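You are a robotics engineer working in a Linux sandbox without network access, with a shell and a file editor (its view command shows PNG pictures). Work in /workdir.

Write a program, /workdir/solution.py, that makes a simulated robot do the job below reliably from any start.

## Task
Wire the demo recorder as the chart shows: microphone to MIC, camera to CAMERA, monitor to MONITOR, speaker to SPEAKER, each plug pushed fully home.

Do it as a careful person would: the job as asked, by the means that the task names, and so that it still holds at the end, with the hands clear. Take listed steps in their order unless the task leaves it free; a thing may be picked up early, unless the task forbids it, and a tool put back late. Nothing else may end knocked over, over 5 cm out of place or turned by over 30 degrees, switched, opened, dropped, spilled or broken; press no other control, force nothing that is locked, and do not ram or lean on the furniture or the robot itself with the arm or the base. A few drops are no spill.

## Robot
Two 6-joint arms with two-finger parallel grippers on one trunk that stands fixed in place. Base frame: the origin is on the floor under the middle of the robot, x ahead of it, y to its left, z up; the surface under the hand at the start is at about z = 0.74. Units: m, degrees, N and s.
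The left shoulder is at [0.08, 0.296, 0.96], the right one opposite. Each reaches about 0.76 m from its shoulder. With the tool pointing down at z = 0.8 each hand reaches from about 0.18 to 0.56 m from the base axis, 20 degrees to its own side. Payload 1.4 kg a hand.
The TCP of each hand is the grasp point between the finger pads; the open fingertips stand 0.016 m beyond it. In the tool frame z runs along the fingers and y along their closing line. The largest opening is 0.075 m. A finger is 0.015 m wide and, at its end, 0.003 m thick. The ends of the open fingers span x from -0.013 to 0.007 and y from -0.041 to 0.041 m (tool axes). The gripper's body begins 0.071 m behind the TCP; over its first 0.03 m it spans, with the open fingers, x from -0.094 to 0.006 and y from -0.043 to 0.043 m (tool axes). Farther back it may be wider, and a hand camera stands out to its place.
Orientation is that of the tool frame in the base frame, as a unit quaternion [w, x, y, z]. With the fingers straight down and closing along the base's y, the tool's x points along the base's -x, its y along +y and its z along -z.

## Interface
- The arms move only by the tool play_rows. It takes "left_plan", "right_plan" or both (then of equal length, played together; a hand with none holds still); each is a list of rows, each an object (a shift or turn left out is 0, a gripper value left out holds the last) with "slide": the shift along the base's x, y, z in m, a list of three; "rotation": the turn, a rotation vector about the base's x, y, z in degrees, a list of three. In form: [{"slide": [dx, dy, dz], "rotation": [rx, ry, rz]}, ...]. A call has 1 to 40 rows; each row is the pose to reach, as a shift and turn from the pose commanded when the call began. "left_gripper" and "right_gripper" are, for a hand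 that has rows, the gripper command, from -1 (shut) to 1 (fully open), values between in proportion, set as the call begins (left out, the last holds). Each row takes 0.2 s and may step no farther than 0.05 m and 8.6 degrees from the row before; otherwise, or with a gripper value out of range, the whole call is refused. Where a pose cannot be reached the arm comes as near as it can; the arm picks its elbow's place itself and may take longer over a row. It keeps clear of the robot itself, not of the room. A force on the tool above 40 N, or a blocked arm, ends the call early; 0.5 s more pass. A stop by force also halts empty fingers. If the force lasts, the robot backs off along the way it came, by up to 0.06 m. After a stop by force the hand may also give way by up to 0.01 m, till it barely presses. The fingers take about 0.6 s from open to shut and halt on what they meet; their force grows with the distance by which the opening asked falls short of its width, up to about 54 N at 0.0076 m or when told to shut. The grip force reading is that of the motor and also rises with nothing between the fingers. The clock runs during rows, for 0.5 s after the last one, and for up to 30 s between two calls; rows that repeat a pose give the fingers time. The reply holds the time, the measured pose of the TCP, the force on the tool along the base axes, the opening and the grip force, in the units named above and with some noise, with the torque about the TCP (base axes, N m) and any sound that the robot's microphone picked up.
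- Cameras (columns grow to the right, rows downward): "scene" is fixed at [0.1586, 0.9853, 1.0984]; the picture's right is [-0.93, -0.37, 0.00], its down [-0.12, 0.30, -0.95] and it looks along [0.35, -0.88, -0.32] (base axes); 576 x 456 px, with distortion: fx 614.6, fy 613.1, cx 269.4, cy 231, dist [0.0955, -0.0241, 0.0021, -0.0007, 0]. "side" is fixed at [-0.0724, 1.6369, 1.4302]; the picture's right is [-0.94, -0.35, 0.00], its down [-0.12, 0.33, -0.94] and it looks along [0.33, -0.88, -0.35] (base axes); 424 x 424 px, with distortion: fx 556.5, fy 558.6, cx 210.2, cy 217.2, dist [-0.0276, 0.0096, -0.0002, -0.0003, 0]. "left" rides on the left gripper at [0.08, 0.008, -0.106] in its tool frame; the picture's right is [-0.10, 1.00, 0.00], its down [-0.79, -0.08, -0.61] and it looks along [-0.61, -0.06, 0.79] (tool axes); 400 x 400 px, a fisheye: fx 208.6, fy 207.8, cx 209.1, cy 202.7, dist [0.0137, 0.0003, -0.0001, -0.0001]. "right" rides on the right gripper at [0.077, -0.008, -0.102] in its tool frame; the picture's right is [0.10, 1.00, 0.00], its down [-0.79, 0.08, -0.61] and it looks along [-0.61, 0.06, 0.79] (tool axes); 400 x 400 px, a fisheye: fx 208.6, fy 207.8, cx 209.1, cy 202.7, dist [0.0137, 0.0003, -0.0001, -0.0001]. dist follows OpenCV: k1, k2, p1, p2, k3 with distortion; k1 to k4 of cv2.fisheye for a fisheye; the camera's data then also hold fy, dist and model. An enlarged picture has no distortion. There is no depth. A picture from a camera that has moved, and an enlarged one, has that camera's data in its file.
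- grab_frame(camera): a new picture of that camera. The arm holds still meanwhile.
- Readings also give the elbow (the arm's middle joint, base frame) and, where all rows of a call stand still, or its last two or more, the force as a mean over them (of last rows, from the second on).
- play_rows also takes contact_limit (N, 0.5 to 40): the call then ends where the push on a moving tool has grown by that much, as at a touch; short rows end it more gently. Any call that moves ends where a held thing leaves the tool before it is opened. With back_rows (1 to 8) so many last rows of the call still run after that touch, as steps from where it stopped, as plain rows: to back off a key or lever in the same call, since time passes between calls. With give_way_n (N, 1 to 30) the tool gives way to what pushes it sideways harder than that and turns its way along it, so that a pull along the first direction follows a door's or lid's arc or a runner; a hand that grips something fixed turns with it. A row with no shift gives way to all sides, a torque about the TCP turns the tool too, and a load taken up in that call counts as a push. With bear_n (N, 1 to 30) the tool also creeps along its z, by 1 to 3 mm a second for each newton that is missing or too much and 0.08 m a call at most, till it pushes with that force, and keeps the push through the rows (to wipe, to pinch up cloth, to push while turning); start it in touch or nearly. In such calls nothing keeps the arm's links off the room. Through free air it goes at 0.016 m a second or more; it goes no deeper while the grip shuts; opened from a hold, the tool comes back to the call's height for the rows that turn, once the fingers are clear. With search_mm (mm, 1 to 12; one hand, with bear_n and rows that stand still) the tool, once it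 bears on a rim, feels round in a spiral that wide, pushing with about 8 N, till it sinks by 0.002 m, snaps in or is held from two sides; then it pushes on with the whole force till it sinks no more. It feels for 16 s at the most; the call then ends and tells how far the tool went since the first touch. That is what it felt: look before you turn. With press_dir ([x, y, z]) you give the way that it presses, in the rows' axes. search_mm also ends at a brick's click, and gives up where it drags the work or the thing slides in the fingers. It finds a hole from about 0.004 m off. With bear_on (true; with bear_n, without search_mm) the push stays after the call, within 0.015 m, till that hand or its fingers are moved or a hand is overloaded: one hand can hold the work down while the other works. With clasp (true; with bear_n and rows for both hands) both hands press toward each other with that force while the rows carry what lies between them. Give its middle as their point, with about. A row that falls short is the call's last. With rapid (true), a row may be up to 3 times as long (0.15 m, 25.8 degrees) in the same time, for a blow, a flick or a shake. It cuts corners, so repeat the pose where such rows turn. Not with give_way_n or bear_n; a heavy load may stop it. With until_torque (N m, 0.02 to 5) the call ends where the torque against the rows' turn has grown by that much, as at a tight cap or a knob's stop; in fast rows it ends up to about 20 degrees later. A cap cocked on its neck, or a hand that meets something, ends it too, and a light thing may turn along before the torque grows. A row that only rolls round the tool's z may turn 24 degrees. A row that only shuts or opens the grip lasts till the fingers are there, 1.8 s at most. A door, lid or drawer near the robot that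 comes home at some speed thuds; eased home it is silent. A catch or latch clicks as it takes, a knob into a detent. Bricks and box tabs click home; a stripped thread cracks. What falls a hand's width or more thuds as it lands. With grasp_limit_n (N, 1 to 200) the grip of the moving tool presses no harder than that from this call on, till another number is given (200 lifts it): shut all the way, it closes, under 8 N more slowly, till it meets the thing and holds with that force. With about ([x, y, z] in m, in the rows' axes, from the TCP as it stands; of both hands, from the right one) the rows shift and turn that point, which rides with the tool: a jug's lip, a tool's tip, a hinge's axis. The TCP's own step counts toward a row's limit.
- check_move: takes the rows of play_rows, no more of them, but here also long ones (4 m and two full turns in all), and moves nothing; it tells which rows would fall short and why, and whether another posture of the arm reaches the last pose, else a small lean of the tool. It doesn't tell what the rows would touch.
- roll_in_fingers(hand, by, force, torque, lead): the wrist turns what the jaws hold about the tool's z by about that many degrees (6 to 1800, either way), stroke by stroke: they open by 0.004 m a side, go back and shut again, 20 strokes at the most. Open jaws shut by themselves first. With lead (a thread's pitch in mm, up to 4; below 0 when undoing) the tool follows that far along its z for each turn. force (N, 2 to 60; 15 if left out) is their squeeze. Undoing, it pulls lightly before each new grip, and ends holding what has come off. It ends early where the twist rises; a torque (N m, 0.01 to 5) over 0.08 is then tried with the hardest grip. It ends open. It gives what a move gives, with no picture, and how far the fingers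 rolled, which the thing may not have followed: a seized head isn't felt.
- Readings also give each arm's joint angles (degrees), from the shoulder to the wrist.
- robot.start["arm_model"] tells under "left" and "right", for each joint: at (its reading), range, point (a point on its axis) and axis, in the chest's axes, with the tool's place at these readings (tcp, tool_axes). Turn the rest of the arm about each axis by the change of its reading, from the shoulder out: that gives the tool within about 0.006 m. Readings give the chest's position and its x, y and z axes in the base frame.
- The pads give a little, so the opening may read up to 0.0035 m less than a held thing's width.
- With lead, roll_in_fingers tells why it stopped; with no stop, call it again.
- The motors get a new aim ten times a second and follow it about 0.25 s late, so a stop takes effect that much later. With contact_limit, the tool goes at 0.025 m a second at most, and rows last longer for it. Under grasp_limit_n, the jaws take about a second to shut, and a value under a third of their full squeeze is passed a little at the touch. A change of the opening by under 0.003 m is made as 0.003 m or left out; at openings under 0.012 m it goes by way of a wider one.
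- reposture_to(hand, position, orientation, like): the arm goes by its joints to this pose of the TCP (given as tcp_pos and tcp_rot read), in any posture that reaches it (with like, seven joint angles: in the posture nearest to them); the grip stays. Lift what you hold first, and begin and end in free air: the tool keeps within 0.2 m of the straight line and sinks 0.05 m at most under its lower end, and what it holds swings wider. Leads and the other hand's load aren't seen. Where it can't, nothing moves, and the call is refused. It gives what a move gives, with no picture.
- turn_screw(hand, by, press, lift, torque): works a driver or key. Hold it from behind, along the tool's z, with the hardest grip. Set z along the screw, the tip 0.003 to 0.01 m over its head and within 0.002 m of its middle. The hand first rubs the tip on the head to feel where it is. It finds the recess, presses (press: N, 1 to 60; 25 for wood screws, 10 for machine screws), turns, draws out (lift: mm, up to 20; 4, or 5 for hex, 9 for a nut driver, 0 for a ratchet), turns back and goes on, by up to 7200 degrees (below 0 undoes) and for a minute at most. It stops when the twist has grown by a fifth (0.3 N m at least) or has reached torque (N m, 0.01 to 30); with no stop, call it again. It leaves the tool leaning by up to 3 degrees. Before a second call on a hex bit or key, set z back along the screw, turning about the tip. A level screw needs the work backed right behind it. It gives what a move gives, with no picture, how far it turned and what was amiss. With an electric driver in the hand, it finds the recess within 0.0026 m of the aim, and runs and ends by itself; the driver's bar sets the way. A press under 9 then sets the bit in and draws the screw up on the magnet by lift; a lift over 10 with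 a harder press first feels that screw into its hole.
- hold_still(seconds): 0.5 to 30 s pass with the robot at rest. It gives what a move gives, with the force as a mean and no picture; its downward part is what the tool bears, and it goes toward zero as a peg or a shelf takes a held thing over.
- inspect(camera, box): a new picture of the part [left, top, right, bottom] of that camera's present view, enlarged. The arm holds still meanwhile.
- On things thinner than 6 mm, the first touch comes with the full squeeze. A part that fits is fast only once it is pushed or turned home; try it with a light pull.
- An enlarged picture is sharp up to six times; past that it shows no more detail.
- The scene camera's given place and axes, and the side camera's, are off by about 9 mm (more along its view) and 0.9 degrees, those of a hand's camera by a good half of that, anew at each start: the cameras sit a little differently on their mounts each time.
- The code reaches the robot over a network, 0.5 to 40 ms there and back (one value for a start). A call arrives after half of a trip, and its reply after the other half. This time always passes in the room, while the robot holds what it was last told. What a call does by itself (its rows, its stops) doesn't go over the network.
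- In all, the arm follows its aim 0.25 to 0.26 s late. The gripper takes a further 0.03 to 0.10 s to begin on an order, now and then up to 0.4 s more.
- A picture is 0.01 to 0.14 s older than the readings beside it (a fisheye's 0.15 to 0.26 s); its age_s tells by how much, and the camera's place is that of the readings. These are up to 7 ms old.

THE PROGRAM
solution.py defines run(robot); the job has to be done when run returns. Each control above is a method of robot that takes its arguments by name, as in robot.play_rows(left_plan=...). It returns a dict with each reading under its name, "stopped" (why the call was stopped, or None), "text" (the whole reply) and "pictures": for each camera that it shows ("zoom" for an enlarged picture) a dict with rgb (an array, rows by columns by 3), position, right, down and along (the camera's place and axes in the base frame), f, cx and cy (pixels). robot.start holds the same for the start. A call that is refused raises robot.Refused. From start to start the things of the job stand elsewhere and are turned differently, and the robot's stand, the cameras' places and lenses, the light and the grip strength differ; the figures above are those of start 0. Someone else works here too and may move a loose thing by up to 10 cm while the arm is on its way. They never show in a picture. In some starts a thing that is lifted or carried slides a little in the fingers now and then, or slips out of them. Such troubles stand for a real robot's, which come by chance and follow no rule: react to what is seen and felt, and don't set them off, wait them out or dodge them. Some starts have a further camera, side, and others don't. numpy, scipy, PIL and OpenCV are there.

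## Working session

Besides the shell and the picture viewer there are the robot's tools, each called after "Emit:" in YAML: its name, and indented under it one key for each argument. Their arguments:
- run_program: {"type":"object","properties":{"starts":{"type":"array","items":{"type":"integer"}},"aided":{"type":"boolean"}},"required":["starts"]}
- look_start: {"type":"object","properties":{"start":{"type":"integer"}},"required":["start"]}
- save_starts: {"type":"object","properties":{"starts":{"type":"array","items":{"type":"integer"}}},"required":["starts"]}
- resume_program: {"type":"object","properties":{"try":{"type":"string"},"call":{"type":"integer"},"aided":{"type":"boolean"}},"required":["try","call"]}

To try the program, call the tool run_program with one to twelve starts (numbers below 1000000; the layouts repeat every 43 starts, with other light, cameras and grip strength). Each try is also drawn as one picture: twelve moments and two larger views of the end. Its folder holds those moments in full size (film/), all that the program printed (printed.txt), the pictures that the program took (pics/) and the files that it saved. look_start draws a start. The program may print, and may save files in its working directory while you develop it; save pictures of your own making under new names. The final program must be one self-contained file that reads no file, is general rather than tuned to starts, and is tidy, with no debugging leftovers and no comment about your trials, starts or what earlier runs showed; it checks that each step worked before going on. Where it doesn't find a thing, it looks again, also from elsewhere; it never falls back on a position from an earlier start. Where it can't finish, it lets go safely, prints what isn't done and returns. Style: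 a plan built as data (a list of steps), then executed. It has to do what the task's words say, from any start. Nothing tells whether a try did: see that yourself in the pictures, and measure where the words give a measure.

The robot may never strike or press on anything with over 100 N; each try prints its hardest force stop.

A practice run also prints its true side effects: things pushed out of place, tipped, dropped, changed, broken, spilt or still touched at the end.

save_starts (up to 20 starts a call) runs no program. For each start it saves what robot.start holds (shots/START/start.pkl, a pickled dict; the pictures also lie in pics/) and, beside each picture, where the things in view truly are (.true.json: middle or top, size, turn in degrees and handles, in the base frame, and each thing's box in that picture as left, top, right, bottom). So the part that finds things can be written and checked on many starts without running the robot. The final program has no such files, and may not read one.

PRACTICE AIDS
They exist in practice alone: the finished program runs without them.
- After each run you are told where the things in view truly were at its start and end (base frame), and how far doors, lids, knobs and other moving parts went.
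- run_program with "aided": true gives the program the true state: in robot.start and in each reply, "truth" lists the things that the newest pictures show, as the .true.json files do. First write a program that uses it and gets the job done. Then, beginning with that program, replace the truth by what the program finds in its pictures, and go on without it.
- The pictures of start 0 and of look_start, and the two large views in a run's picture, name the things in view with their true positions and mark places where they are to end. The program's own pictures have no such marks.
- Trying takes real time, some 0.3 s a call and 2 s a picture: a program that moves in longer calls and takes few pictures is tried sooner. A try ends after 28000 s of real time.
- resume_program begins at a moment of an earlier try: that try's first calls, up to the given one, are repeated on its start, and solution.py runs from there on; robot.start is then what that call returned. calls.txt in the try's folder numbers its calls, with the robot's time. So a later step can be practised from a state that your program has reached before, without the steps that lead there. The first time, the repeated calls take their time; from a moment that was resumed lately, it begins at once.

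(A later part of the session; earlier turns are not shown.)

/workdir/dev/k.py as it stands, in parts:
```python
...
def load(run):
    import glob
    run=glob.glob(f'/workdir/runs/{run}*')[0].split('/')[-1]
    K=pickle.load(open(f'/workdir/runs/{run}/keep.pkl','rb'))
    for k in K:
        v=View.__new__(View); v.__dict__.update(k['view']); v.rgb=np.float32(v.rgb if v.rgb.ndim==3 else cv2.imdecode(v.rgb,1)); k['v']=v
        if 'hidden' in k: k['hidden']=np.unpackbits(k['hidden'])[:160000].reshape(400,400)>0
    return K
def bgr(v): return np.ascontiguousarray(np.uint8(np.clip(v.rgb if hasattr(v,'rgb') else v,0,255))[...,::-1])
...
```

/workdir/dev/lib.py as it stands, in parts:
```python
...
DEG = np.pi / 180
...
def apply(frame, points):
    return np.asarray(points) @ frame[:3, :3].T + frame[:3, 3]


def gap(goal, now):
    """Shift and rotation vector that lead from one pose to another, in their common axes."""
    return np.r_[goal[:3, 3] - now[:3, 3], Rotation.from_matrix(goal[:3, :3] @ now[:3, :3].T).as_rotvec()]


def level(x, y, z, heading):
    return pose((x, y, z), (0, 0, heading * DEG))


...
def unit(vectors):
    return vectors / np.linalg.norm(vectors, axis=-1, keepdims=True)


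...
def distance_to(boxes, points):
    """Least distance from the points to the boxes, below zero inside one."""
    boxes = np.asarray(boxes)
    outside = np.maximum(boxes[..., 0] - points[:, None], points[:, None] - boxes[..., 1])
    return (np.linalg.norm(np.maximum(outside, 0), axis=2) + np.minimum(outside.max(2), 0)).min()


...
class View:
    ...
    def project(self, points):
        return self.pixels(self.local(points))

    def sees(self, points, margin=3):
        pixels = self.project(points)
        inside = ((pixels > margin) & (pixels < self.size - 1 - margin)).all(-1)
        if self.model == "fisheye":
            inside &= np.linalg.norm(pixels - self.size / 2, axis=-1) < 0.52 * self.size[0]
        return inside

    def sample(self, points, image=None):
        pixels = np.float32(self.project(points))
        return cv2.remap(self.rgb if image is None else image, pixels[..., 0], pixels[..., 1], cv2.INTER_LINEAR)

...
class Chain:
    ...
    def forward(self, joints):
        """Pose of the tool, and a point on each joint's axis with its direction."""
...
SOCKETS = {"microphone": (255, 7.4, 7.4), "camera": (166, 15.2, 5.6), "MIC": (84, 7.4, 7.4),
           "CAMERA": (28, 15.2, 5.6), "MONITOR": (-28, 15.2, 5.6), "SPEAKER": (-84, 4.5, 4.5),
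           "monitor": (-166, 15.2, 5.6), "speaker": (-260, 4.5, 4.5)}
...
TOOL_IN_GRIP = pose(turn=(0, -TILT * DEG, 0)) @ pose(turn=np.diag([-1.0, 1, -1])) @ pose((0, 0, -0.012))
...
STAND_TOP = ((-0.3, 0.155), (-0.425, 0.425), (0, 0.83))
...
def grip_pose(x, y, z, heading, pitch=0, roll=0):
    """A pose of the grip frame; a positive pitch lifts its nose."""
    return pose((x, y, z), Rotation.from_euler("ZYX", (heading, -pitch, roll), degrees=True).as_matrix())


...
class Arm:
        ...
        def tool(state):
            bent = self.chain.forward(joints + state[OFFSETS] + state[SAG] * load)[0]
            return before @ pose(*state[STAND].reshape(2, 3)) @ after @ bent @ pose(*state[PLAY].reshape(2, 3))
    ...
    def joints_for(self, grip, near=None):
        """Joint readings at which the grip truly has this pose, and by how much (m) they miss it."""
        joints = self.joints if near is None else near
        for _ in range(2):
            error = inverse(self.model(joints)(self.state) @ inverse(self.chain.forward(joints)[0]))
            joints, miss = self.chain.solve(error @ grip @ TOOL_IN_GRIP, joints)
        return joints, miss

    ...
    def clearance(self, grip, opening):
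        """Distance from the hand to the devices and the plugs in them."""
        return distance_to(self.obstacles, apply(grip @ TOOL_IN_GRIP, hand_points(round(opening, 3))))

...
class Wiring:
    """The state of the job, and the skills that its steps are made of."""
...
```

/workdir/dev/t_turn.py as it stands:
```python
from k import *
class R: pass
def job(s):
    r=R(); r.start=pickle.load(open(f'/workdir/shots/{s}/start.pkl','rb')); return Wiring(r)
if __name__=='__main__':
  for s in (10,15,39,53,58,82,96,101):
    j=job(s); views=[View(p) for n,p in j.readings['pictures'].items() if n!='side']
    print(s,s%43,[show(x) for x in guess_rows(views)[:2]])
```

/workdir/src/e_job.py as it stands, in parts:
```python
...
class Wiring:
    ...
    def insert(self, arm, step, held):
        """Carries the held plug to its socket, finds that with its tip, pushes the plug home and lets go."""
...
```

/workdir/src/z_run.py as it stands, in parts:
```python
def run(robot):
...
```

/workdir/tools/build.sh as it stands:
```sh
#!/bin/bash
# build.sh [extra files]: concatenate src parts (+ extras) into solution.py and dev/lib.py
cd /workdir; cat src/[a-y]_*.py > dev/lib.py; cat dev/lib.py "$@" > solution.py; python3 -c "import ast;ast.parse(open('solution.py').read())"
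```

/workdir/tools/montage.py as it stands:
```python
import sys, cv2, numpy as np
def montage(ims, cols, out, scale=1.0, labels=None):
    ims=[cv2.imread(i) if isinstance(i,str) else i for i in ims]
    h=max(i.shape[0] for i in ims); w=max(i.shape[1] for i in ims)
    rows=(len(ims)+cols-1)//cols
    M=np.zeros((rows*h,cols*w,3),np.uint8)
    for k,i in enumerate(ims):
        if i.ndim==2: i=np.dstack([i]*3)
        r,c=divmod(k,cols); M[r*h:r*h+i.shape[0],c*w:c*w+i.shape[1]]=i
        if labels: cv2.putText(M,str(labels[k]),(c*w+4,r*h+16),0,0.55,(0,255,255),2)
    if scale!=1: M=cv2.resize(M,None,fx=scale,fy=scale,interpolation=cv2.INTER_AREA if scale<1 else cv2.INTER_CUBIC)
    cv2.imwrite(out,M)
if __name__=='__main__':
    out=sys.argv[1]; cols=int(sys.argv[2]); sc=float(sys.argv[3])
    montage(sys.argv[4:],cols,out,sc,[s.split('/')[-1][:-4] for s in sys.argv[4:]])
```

```bash
cd /workdir
cat > dev/t_turn2.py <<'E'
from t_turn import *
j=job(10)
row=level(0.37,0.335,0.74,45)
for n in('left','right'):
    a=j.arms[n]; a.row=row; print(n,(a.chain.limits/DEG).T, a.chain.points.round(3).tolist(), a.chain.tool[:3,3])
def why(a,grip):
    best=None
    for seed in ([0,0,90,0,0,0],[20,-20,140,-30,0,0],[-30,20,90,30,60,60],[40,30,60,0,0,0]):
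        pass
    joints,miss=a.joints_for(grip); tool=a.chain.forward(joints)[0]; cam=apply(tool,a.camera[:3,3])
    return 'miss %3.0f cam %4.0f tcp %4.0f col %4.0f lim %4.0f clr %4.0f'%(miss*1e3,1e3*(distance_to([STAND_TOP],cam[None])-0.033),1e3*(distance_to([STAND_TOP],tool[None,:3,3])-0.055),1e3*(np.linalg.norm((cam-a.chain.points[0])[:2])-0.09),np.minimum(joints-a.chain.limits[:,0],a.chain.limits[:,1]-joints).min()/DEG,1e3*a.clearance(grip,0.02))+' '+str((joints/DEG).round())
a=j.arms['left']
for name,pin in(('microphone',0.03),('camera',0.009),('MIC',0.03),('CAMERA',0.009)):
    for t in(0,10,15,20,32):
        for x in(-0.027,-0.027-pin-0.008):
            print(name,t,x,why(a,grip_pose(x,SOCKETS[name][0]/1000,0.04,0,t-32)))
for n in('left','right'):
  for name in('MONITOR','SPEAKER','monitor','speaker'):
    print(n,name,why(j.arms[n],grip_pose(-0.023,SOCKETS[name][0]/1000,0.04,0,0)))
E
cd dev; python3 t_turn2.py
```

```text
left [[-148.  -88.    2.  -88.    2. -118.]
 [ 173.  118.  175.   88.  178.  118.]] [[0.06, 0.3, 0.919], [0.064, 0.32, 0.96], [0.066, 0.328, 1.224], [0.116, 0.574, 1.254], [0.123, 0.612, 1.18], [0.115, 0.573, 1.145]] [0.07 0.57 1.01]
right [[-148.  -88.    2.  -88.    2. -118.]
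 [ 173.  118.  175.   88.  178.  118.]] [[0.06, -0.3, 0.919], [0.073, -0.285, 0.96], [0.157, -0.181, 1.188], [0.315, 0.012, 1.224], [0.34, 0.043, 1.151], [0.315, 0.013, 1.115]] [0.27 0.01 0.98]
microphone 0 -0.027 miss   0 cam   39 tcp   20 col   64 lim   41 clr  -17 [-58.  16. 134.  30.  90. -13.]
microphone 0 -0.065 miss   0 cam   36 tcp   -9 col   31 lim   33 clr    2 [-60.   9. 142.  28.  90. -15.]
microphone 10 -0.027 miss   0 cam   21 tcp   19 col   48 lim   31 clr  -17 [-60.   7. 144.  19.  87. -15.]
microphone 10 -0.065 miss   0 cam   20 tcp  -10 col   16 lim   23 clr   14 [-63.  -0. 152.  18.  87. -17.]
microphone 15 -0.027 miss   0 cam   11 tcp   18 col   41 lim   26 clr  -13 [-61.   3. 149.  13.  86. -15.]
microphone 15 -0.065 miss   0 cam   11 tcp  -10 col   10 lim   19 clr   21 [-64.  -5. 156.  14.  85. -18.]
microphone 20 -0.027 miss   0 cam    1 tcp   18 col   34 lim   22 clr   -7 [-62.  -1. 153.   7.  84. -16.]
microphone 20 -0.065 miss   0 cam    1 tcp  -11 col    5 lim   14 clr   28 [-66.  -9. 161.   9.  83. -20.]
microphone 32 -0.027 miss   0 cam  -25 tcp   16 col   23 lim   10 clr   10 [-66.  -8. 165.  -8.  79. -18.]
microphone 32 -0.065 miss   0 cam  -25 tcp  -12 col   -4 lim    3 clr   48 [-71. -19. 172.  -3.  76. -23.]
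camera 0 -0.027 miss   0 cam   38 tcp   26 col   50 lim   40 clr  -25 [-39.  15. 135.  30.  90.   6.]
camera 0 -0.044 miss   0 cam   36 tcp   13 col   33 lim   36 clr   -9 [-38.  12. 139.  29.  90.   7.]
camera 10 -0.027 miss   0 cam   20 tcp   25 col   32 lim   30 clr  -14 [-38.   6. 145.  18.  91.   7.]
camera 10 -0.044 miss   0 cam   20 tcp   12 col   15 lim   26 clr    3 [-37.   3. 149.  18.  91.   7.]
camera 15 -0.027 miss   0 cam   11 tcp   24 col   23 lim   25 clr   -7 [-37.   2. 150.  13.  92.   7.]
camera 15 -0.044 miss   0 cam   11 tcp   12 col    7 lim   21 clr   10 [-37.  -2. 154.  13.  92.   8.]
camera 20 -0.027 miss   0 cam    1 tcp   24 col   16 lim   20 clr    0 [-37.  -2. 155.   7.  93.   8.]
camera 20 -0.044 miss   0 cam    1 tcp   11 col   -1 lim   16 clr   17 [-36.  -6. 159.   7.  93.   8.]
camera 32 -0.027 miss   0 cam  -25 tcp   22 col    2 lim    8 clr   15 [-35. -10. 167.  -9.  95.   9.]
camera 32 -0.044 miss   0 cam  -25 tcp   10 col  -14 lim    5 clr   31 [-34. -16. 170.  -7.  96.  10.]
MIC 0 -0.027 miss   0 cam   70 tcp   83 col   83 lim   45 clr   -4 [-22.  18. 130.  31.  90.  23.]
MIC 0 -0.065 miss   0 cam   52 tcp   56 col   54 lim   37 clr   17 [-19.  12. 138.  29.  90.  26.]
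MIC 10 -0.027 miss   0 cam   50 tcp   82 col   68 lim   36 clr    2 [-19.  11. 139.  20.  94.  25.]
MIC 10 -0.065 miss   0 cam   31 tcp   56 col   42 lim   28 clr   29 [-15.   4. 147.  20.  95.  30.]
MIC 15 -0.027 miss   0 cam   39 tcp   82 col   62 lim   31 clr    4 [-18.   7. 144.  15.  97.  27.]
MIC 15 -0.065 miss   0 cam   20 tcp   55 col   37 lim   24 clr   35 [-13.   0. 151.  15.  98.  31.]
MIC 20 -0.027 miss   0 cam   29 tcp   82 col   57 lim   26 clr    7 [-16.   4. 149.   9. 100.  28.]
MIC 20 -0.065 miss   0 cam    9 tcp   55 col   33 lim   20 clr   41 [-10.  -3. 155.  10. 101.  33.]
MIC 32 -0.027 miss   0 cam   10 tcp   80 col   47 lim   16 clr   15 [-10.  -2. 159.  -5. 108.  30.]
MIC 32 -0.065 miss   0 cam  -16 tcp   53 col   27 lim   10 clr   51 [ -3.  -9. 165.  -1. 111.  38.]
CAMERA 0 -0.027 miss   0 cam  102 tcp  123 col  121 lim   52 clr   -4 [-12.  23. 123.  34.  90.  33.]
CAMERA 0 -0.044 miss   0 cam   92 tcp  111 col  111 lim   48 clr    6 [-11.  20. 127.  32.  90.  34.]
CAMERA 10 -0.027 miss   0 cam   83 tcp  122 col  110 lim   43 clr    2 [ -9.  16. 132.  23.  96.  36.]
CAMERA 10 -0.044 miss   0 cam   72 tcp  110 col  100 lim   40 clr   15 [ -7.  13. 135.  23.  96.  38.]
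CAMERA 15 -0.027 miss   0 cam   74 tcp  122 col  105 lim   39 clr    4 [ -7.  13. 136.  18.  99.  37.]
CAMERA 15 -0.044 miss   0 cam   63 tcp  110 col   96 lim   36 clr   19 [ -5.  10. 139.  18. 100.  39.]
CAMERA 20 -0.027 miss   0 cam   65 tcp  121 col  101 lim   34 clr    7 [ -5.  10. 141.  13. 103.  38.]
CAMERA 20 -0.044 miss   0 cam   54 tcp  109 col   92 lim   32 clr   22 [ -2.   8. 143.  13. 103.  41.]
CAMERA 32 -0.027 miss   0 cam   49 tcp  120 col   94 lim   25 clr   15 [  1.   6. 150.  -0. 113.  41.]
CAMERA 32 -0.044 miss   0 cam   37 tcp  108 col   86 lim   23 clr   31 [  4.   4. 152.   1. 114.  45.]
left MONITOR miss   0 cam   91 tcp  162 col  146 lim   37 clr   11 [  9.  14. 138.   6. 115.  49.]
left SPEAKER miss   0 cam  131 tcp  202 col  199 lim   49 clr   11 [ 15.  22. 126.  13. 117.  55.]
left monitor miss   0 cam  189 tcp  260 col  277 lim   56 clr   11 [ 21.  35. 104.  25. 119.  62.]
left speaker miss   0 cam  255 tcp  326 col  369 lim   45 clr   11 [ 25.  53.  71.  43. 120.  67.]
right MONITOR miss  33 cam   90 tcp  152 col  437 lim   12 clr   11 [ 64.  84.  14.  43. 100.  15.]
right SPEAKER miss  23 cam  130 tcp  192 col  425 lim   20 clr   11 [59. 80. 22. 41. 97. 12.]
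right monitor miss  15 cam  190 tcp  251 col  416 lim   22 clr   11 [51. 78. 24. 42. 93.  5.]
right speaker miss  13 cam  256 tcp  318 col  417 lim    3 clr   11 [42. 88.  5. 53. 88. -2.]
```

```bash
cd /workdir && cat dev/map6.py; head -c 1500 dev/harness.py; ls runs | head -30 | xargs
```

```text
import sys; sys.path.insert(0,'dev')
import map3, panel
from panel import *
np.set_printoptions(suppress=True,linewidth=150,precision=2)
PA=map3.panos(); ROW=np.array([0.468,0.083,0.74]); X=[];SS=[]
for run,h,v,zs in PA:
    for z in zs: z.p=z.p-ROW
    best=None
    for dx in (-0.025,0,0.025):
        x=vote(zs,np.array([dx,0,0,0,0,0.])); x,S,s=refine(zs,x,(0.006,0.006,0.004,0.002))
        n=(np.abs(resid(posed(zs[0],x),S)).reshape(-1,3).max(1)<3).sum()
        if best is None or n>best[0]: best=(n,x,S)
    n,x,S=best; X.append(x); SS.append(S); print(run,h,n,len(S),x[:3]*1000,np.degrees(x[3:]))
for it in range(2):
    def res(z):
        panel.MIC[:]=z[:3]
        return np.concatenate([resid(posed(p[3][0],z[3+6*k:][:6]),S) for k,(p,S) in enumerate(zip(PA,SS))])
    s=least_squares(res,np.r_[panel.MIC,np.ravel(X)],loss='cauchy',f_scale=3,x_scale='jac'); res(s.x); X=list(s.x[3:].reshape(-1,6))
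    print('mic',panel.MIC*[1000,1000,57.3],np.sqrt(np.mean(s.fun**2)),np.median(np.abs(s.fun)))
    SS=[sum((sight(posed(z,x),0.002) for z in p[3]),[]) for p,x in zip(PA,X)]
B={}
for p,x,S in zip(PA,X,SS):
    w=posed(p[3][0],x)
    for k,ray,sg,sc in S:
        d=w.R@ray; m=markpos(k); B.setdefault(k,[]).append([*(1000*(w.p+d*(m[0]-w.p[0])/d[0]-m))[1:],sc])
for k in sorted(B): print(k,MARKS[k,:2]*1000,len(B[k]),np.median(B[k],0),np.std(B[k],0)[:2])
pickle.dump(X,open('out/map6.pkl','wb'))


import pickle, time, os
np.set_printoptions(suppress=True, linewidth=170, precision=2)
class Recorder:
    """records every call for offline replay"""
    def __init__(self, robot):
        self._r = robot; self.start = robot.start; self.Refused = robot.Refused; self.log = []
    def __getattr__(self, name):
        f = getattr(self._r, name)
        def call(**k):
            r = f(**k); self.log.append((name, k, {a: b for a, b in r.items() if a != 'pictures'}))
            odd = [l for l in r.get('text', '').split('\n') if l and not l.startswith(('clock', 'left_', 'right_', 'chest')) and 'joints allow' not in l]
            if odd and name not in ('grab_frame', 'inspect', 'check_move'): print('   [%d %s]' % (len(self.log), name), ' | '.join(odd))
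            return r
        return call
    def save(self):
        pickle.dump((self.start, self.log), open('log.pkl', 'wb'))
KEEP = []
def keep(tag, arm, view, **k):
    v = View.__new__(View); v.__dict__.update(view.__dict__); v.rgb = np.uint8(view.rgb)
    KEEP.append(dict(tag=tag, name=arm.name, view=v.__dict__, mount=arm.mount(arm.state), opening=arm.opening, grip=arm.grip, **k))
def show(T): return '(%.1f %.1f %.1f | %.1f %.1f %.1f)' % (*T[:3, 3] * 1000, *Rotation.from_matrix(T[:3, :3]).as_euler('ZYX', degrees=True))
def run(robot):
    robot = Recorder(robot)
    try: experiment(robot)
    finally:
        pickle.dump(KEEP, open('keep.pkl', 'wb')); pickle.dump(robot.log, open('log.pkl', 'wb'))
def snap(name, robot, **thi004_start10 005_start0 006_start0 007_start0 007_start43 008_start0 008_start43 009_start0 010_start0 011_start0 012_start0 013_start0 014_start0 015_start0 016_start0 017_start0 018_start0 019_start0 020_start0 020_start1 020_start2 021_start0 022_start2 023_start2 024_start0 024_start1 024_start2 024_start3 025_start11 025_start12
```

```bash
cd /workdir && cat > dev/t_dev.py <<'E'
from k import *
# rectified side views of the microphone and camera devices, on their own middle planes
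ims=[];lab=[];C=[]
for run in('026_start4304','026_start4325','026_start4337','026_start4321','026_start4330','026_start4341'):
    for i,k in enumerate(load(run)):
        v=k['v']
        if v.model!='fisheye': continue
        for name,y in(('mic',0.255),('cam',0.166)):
            p=np.array([0.07,y,0.15]); d=v.frame[:3,3]-p
            if v.sees(p,40) and 'hidden' in k and not k['hidden'][tuple(np.int32(v.project(p))[::-1])]:
                C.append((abs(unit(d)[1])/np.linalg.norm(d)**0.3,name,y,v,run[9:]+' %d'%i))
for name in('mic','cam'):
    for sc,_,y,v,l in sorted([c for c in C if c[1]==name],key=lambda c:-c[0])[:3]:
        z,x=np.mgrid[0.28:0.04:-0.0006,-0.03:0.15:0.0006]
        im=bgr(v.sample(np.dstack([x,0*x+y,z])))
        for X in np.arange(0,0.15,0.02): cv2.line(im,(int((X+0.03)/0.0006),0),(int((X+0.03)/0.0006),400),(0,255,255) if X==0 else(255,255,0),1)
        for Z in np.arange(0.05,0.28,0.05): cv2.line(im,(0,int((0.28-Z)/0.0006)),(20,int((0.28-Z)/0.0006)),(0,0,255),2)
        ims.append(im); lab.append(name+str((v.frame[:3,3]*100).round()))
montage(ims,6,'/workdir/out/m1.png',0.9,lab)
E
cd dev; python3 t_dev.py
```

```text
(no output)
```

View /workdir/out/m1.png

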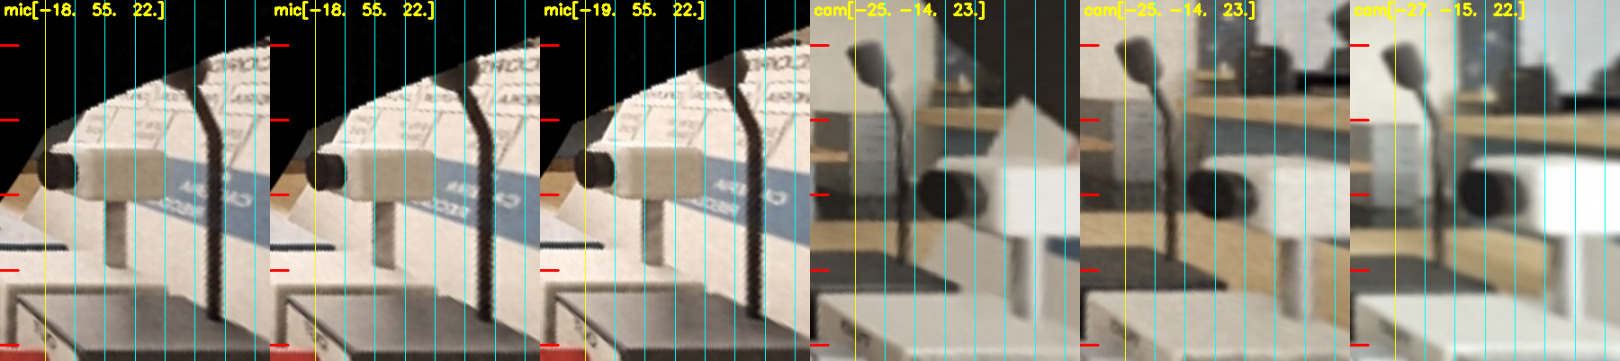

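```bash
cd /workdir && cat > dev/e6.py <<'E'


import re
def show(T): return '(%.0f %.0f %.0f)' % (*T[:3, 3] * 1000,)
def run(robot):
    job = Wiring(robot); arm = job.arms['left']; row = level(0.37, 0.335, 0.74, 45)
    now = arm.tool_read; first = True
    for t in (10, 15, 20, 32):
        for y in (0.30, 0.255, 0.216, 0.166, 0.12, 0.084):
            xs = np.arange(-0.015, -0.11, -0.004)
            poses = [row @ grip_pose(0, y, 0.2, 0, t - 32) @ TOOL_IN_GRIP] + [row @ grip_pose(x, y, 0.04, 0, t - 32) @ TOOL_IN_GRIP for x in xs]
            rows = [gap(p, now) for p in poses]
            r = robot.check_move(left_plan=[{"slide": q[:3].tolist(), "rotation": (q[3:] / DEG).tolist()} for q in rows])
            text = ' | '.join(l for l in r['text'].split('\n') if not l.startswith(('clock', 'left_', 'right_', 'chest')))
            m = re.search(r'rows? (\d+)', text)
            print('t', t, 'y', y, 'first bad x', m and xs[max(0, int(m.group(1)) - 2)].round(3), text[:400 if first else 130]); first = False
E
tools/build.sh dev/e6.py
```

```text
(no output)
```

Emit:
run_program:
  starts: [10]

```text
start 10: the program ran to its end; ended at 1 s after 24 calls; force stops 0; side effects: none; picture: runs/027_start10/film.png
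truly, at the start (base frame, m): red microphone lead middle [0.179, 0.596, 0.744]; red microphone plug middle [0.102, 0.471, 0.747], turned 138.0 degrees; red microphone plug middle [0.294, 0.686, 0.747], turned -42.0 degrees; grey video lead middle [0.153, 0.69, 0.743]; grey video plug middle [0.115, 0.559, 0.746], turned 153.0 degrees; grey video plug middle [0.236, 0.797, 0.746], turned -27.0 degrees; black video lead middle [0.734, 0.09, 0.743]; black video plug middle [0.628, 0.004, 0.746], turned 140.0 degrees; black video plug middle [0.8, 0.208, 0.746], turned -40.0 degrees; green speaker lead middle [0.703, 0.133, 0.743]; green speaker plug middle [0.603, 0.037, 0.746], turned 145.0 degrees; green speaker plug middle [0.76, 0.259, 0.746], turned -35.0 degrees
truly, at the end (base frame, m): red microphone lead middle [0.179, 0.596, 0.744]; red microphone plug middle [0.102, 0.471, 0.747], turned 138.0 degrees; red microphone plug middle [0.294, 0.686, 0.747], turned -42.0 degrees; grey video lead middle [0.153, 0.69, 0.743]; grey video plug middle [0.115, 0.559, 0.746], turned 153.0 degrees; grey video plug middle [0.236, 0.797, 0.746], turned -27.0 degrees; black video lead middle [0.734, 0.09, 0.743]; black video plug middle [0.628, 0.004, 0.746], turned 140.0 degrees; black video plug middle [0.8, 0.208, 0.746], turned -40.0 degrees; green speaker lead middle [0.703, 0.133, 0.743]; green speaker plug middle [0.603, 0.037, 0.746], turned 145.0 degrees; green speaker plug middle [0.76, 0.259, 0.746], turned -35.0 degrees
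would fall short: row 9, 10, 11, 12, 13, 14, 15, 16, 17, 18, 19, 20, 21, 22, 23, 24, 25 (row 9: the arm would meet the r
t 15 y 0.216 first bad x -0.047 left hand would fall short: row 10, 11, 12, 13, 14, 15, 16, 17, 18, 19, 20, 21, 22, 23, 24, 25 (row 10: the arm would meet the rob
t 15 y 0.166 first bad x -0.055 left hand would fall short: row 12, 13, 14, 15, 16, 17, 18, 19, 20, 21, 22, 23, 24, 25 (row 12: the arm would meet the robot's bod
t 15 y 0.12 first bad x -0.087 left hand would fall short: row 20, 21, 22, 23, 24, 25 (row 20: the arm would meet the robot's body; short by 0.003 m and 0.0 degr
t 15 y 0.084 first bad x None every row is in reach
t 20 y 0.3 first bad x -0.071 left hand would fall short: row 16, 17, 18, 19, 20, 21, 22, 23, 24, 25 (row 16: the arm would meet the robot's body; short by 0.00
t 20 y 0.255 first bad x -0.023 left hand would fall short: row 4, 5, 6, 7, 8, 9, 10, 11, 12, 13, 14, 15, 16, 17, 18, 19, 20, 21, 22, 23, 24, 25 (row 4: the arm w
t 20 y 0.216 first bad x -0.023 left hand would fall short: row 4, 5, 6, 7, 8, 9, 10, 11, 12, 13, 14, 15, 16, 17, 18, 19, 20, 21, 22, 23, 24, 25 (row 4: the arm w
t 20 y 0.166 first bad x -0.047 left hand would fall short: row 10, 11, 12, 13, 14, 15, 16, 17, 18, 19, 20, 21, 22, 23, 24, 25 (row 10: the arm would meet the rob
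t 20 y 0.12 first bad x -0.083 left hand would fall short: row 19, 20, 21, 22, 23, 24, 25 (row 19: the arm would meet the robot's body; short by 0.006 m and 0.0 
t 20 y 0.084 first bad x None every row is in reach
t 32 y 0.3 first bad x -0.015 left hand would fall short: row 2, 3, 4, 5, 6, 7, 8, 9, 10, 11, 12, 13, 14, 15, 16, 17, 18, 19, 20, 21, 22, 23, 24, 25 (row 2: the
t 32 y 0.255 first bad x -0.015 left hand would fall short: row 2, 3, 4, 5, 6, 7, 8, 9, 10, 11, 12, 13, 14, 15, 16, 17, 18, 19, 20, 21, 22, 23, 24, 25 (row 2: the
t 32 y 0.216 first bad x -0.015 left hand would fall short: row 2, 3, 4, 5, 6, 7, 8, 9, 10, 11, 12, 13, 14, 15, 16, 17, 18, 19, 20, 21, 22, 23, 24, 25 (row 2: the
t 32 y 0.166 first bad x -0.015 left hand would fall short: row 2, 3, 4, 5, 6, 7, 8, 9, 10, 11, 12, 13, 14, 15, 16, 17, 18, 19, 20, 21, 22, 23, 24, 25 (row 2: the
t 32 y 0.12 first bad x -0.015 left hand would fall short: row 2, 3, 4, 5, 6, 7, 8, 9, 10, 11, 12, 13, 14, 15, 16, 17, 18, 19, 20, 21, 22, 23, 24, 25 (row 2: the
t 32 y 0.084 first bad x -0.035 left hand would fall short: row 7, 8, 9, 10, 11, 12, 13, 14, 15, 16, 17, 18, 19, 20, 21, 22, 23, 24, 25 (row 7: the arm would meet
```

```bash
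cd /workdir && awk '{print $1,$2,$3,$4,$8}' runs/027_start10/printed.txt | xargs -n 30; head -1 runs/027_start10/printed.txt | cut -c150-500; python3 - <<'E'
import pickle
d=pickle.load(open('/workdir/shots/10/start.pkl','rb')); print(d.keys()); print({k:v for k,v in d['arm_model'].items() if k not in('left','right')})
E
```

```text
t 10 y 0.3 -0.083 t 10 y 0.255 -0.063 t 10 y 0.216 -0.063 t 10 y 0.166 -0.063 t 10 y 0.12 -0.095 t 10 y 0.084 None
t 15 y 0.3 -0.079 t 15 y 0.255 -0.043 t 15 y 0.216 -0.047 t 15 y 0.166 -0.055 t 15 y 0.12 -0.087 t 15 y 0.084 None
t 20 y 0.3 -0.071 t 20 y 0.255 -0.023 t 20 y 0.216 -0.023 t 20 y 0.166 -0.047 t 20 y 0.12 -0.083 t 20 y 0.084 None
t 32 y 0.3 -0.015 t 32 y 0.255 -0.015 t 32 y 0.216 -0.015 t 32 y 0.166 -0.015 t 32 y 0.12 -0.015 t 32 y 0.084 -0.035
 m and 0.0 degrees; no clear posture reaches the last pose from here; it does with the tool turned by [-21.0, -21.0, -5.0] degrees about the base axes)
dict_keys(['stopped', 'text', 'clock', 'left_tcp_pos', 'left_tcp_rot', 'left_force', 'left_moment', 'left_width', 'left_finger_force', 'left_joint angles', 'left_elbow', 'right_tcp_pos', 'right_tcp_rot', 'right_force', 'right_moment', 'right_width', 'right_finger_force', 'right_joint angles', 'right_elbow', 'chest position', 'chest axes', 'pictures', 'arm_model'])
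{}
```

```bash
cd /workdir && sed -n 192,222p src/e_job.py; cat tools/resume.sh; python3 - <<'E'
import pickle,cv2,numpy as np,sys
sys.path.insert(0,'tools')
from montage import montage
d=pickle.load(open('shots/58/start.pkl','rb'))
montage([cv2.resize(np.uint8(d['pictures'][n]['rgb'])[...,::-1],(500,400)) for n in('scene','left','right')],3,'out/m1.png',0.9,['']*3)
print(d['left_tcp_pos'],d['right_tcp_pos'])
E
```

```text
    def span(lead):
        return lead.body[0] + 0.016

    @staticmethod
    def holds(arm, lead):
        return abs(arm.opening + 0.0008 - lead.body[0]) < 0.0025

    def take(self, arm, lead, plug, grip):
        """Picks a plug up from the bench; its pose in the grip, if it was taken from behind."""
        arm.travel(raised(grip, 0.03), opening=self.span(lead))
        arm.register([arm.look()])
        view = arm.zoom(plug[:3, 3], 0.04)
        seen, agreed = fit_plug(view, lead, plug, np.array(ON_BENCH) * 0.4, arm.hidden(view, 0.001))
        if agreed < 0.35:
            raise Trouble("the plug is no longer there")
        if agreed > 0.6:
            grip = pose(gap(seen, plug)[:3] * (1, 1, 0)) @ grip
        arm.go(raised(grip, 0.012), raised(grip, -0.002), stride=0.01, touching=True)
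        if gap(arm.grip, grip)[2] > 0.003:
            raise Trouble("something lies under the fingers")
        arm.set_opening(0)
        arm.go(raised(grip, 0.035))
        if not self.holds(arm, lead):
            raise Trouble("the fingers did not get the plug")
        return inverse(grip) @ level(*grip[:2, 3], lead.body[1] / 2, heading_of(grip)) @ pose((PINCH, 0, 0))

    def lay_down(self, arm, lead):
        """Lowers the hand to the bench where it is, lets go and rises."""
        grip = on_bench(arm.grip)
        arm.go(raised(grip, 0.012), raised(grip, 0.001), stride=0.015, touching=True)
        arm.set_opening(self.span(lead) + 0.008)
#!/bin/bash
# resume.sh RUN SNAP : build a dev solution that resumes from that snapshot; prints the call number
cd /workdir; d=$(ls -d runs/$1* | head -1); echo "RESUME='/workdir/$d/snap_$2.pkl'" > dev/_resume.py
tools/build.sh src/z_run.py dev/_resume.py dev/trace.py
python3 -c "import pickle,sys;sys.path.insert(0,'dev');print('$d',pickle.load(open('$d/snap_$2.pkl','rb'))['calls'])"
[0.1564, 0.545, 0.9827] [0.3157, -0.3473, 0.9777]
```

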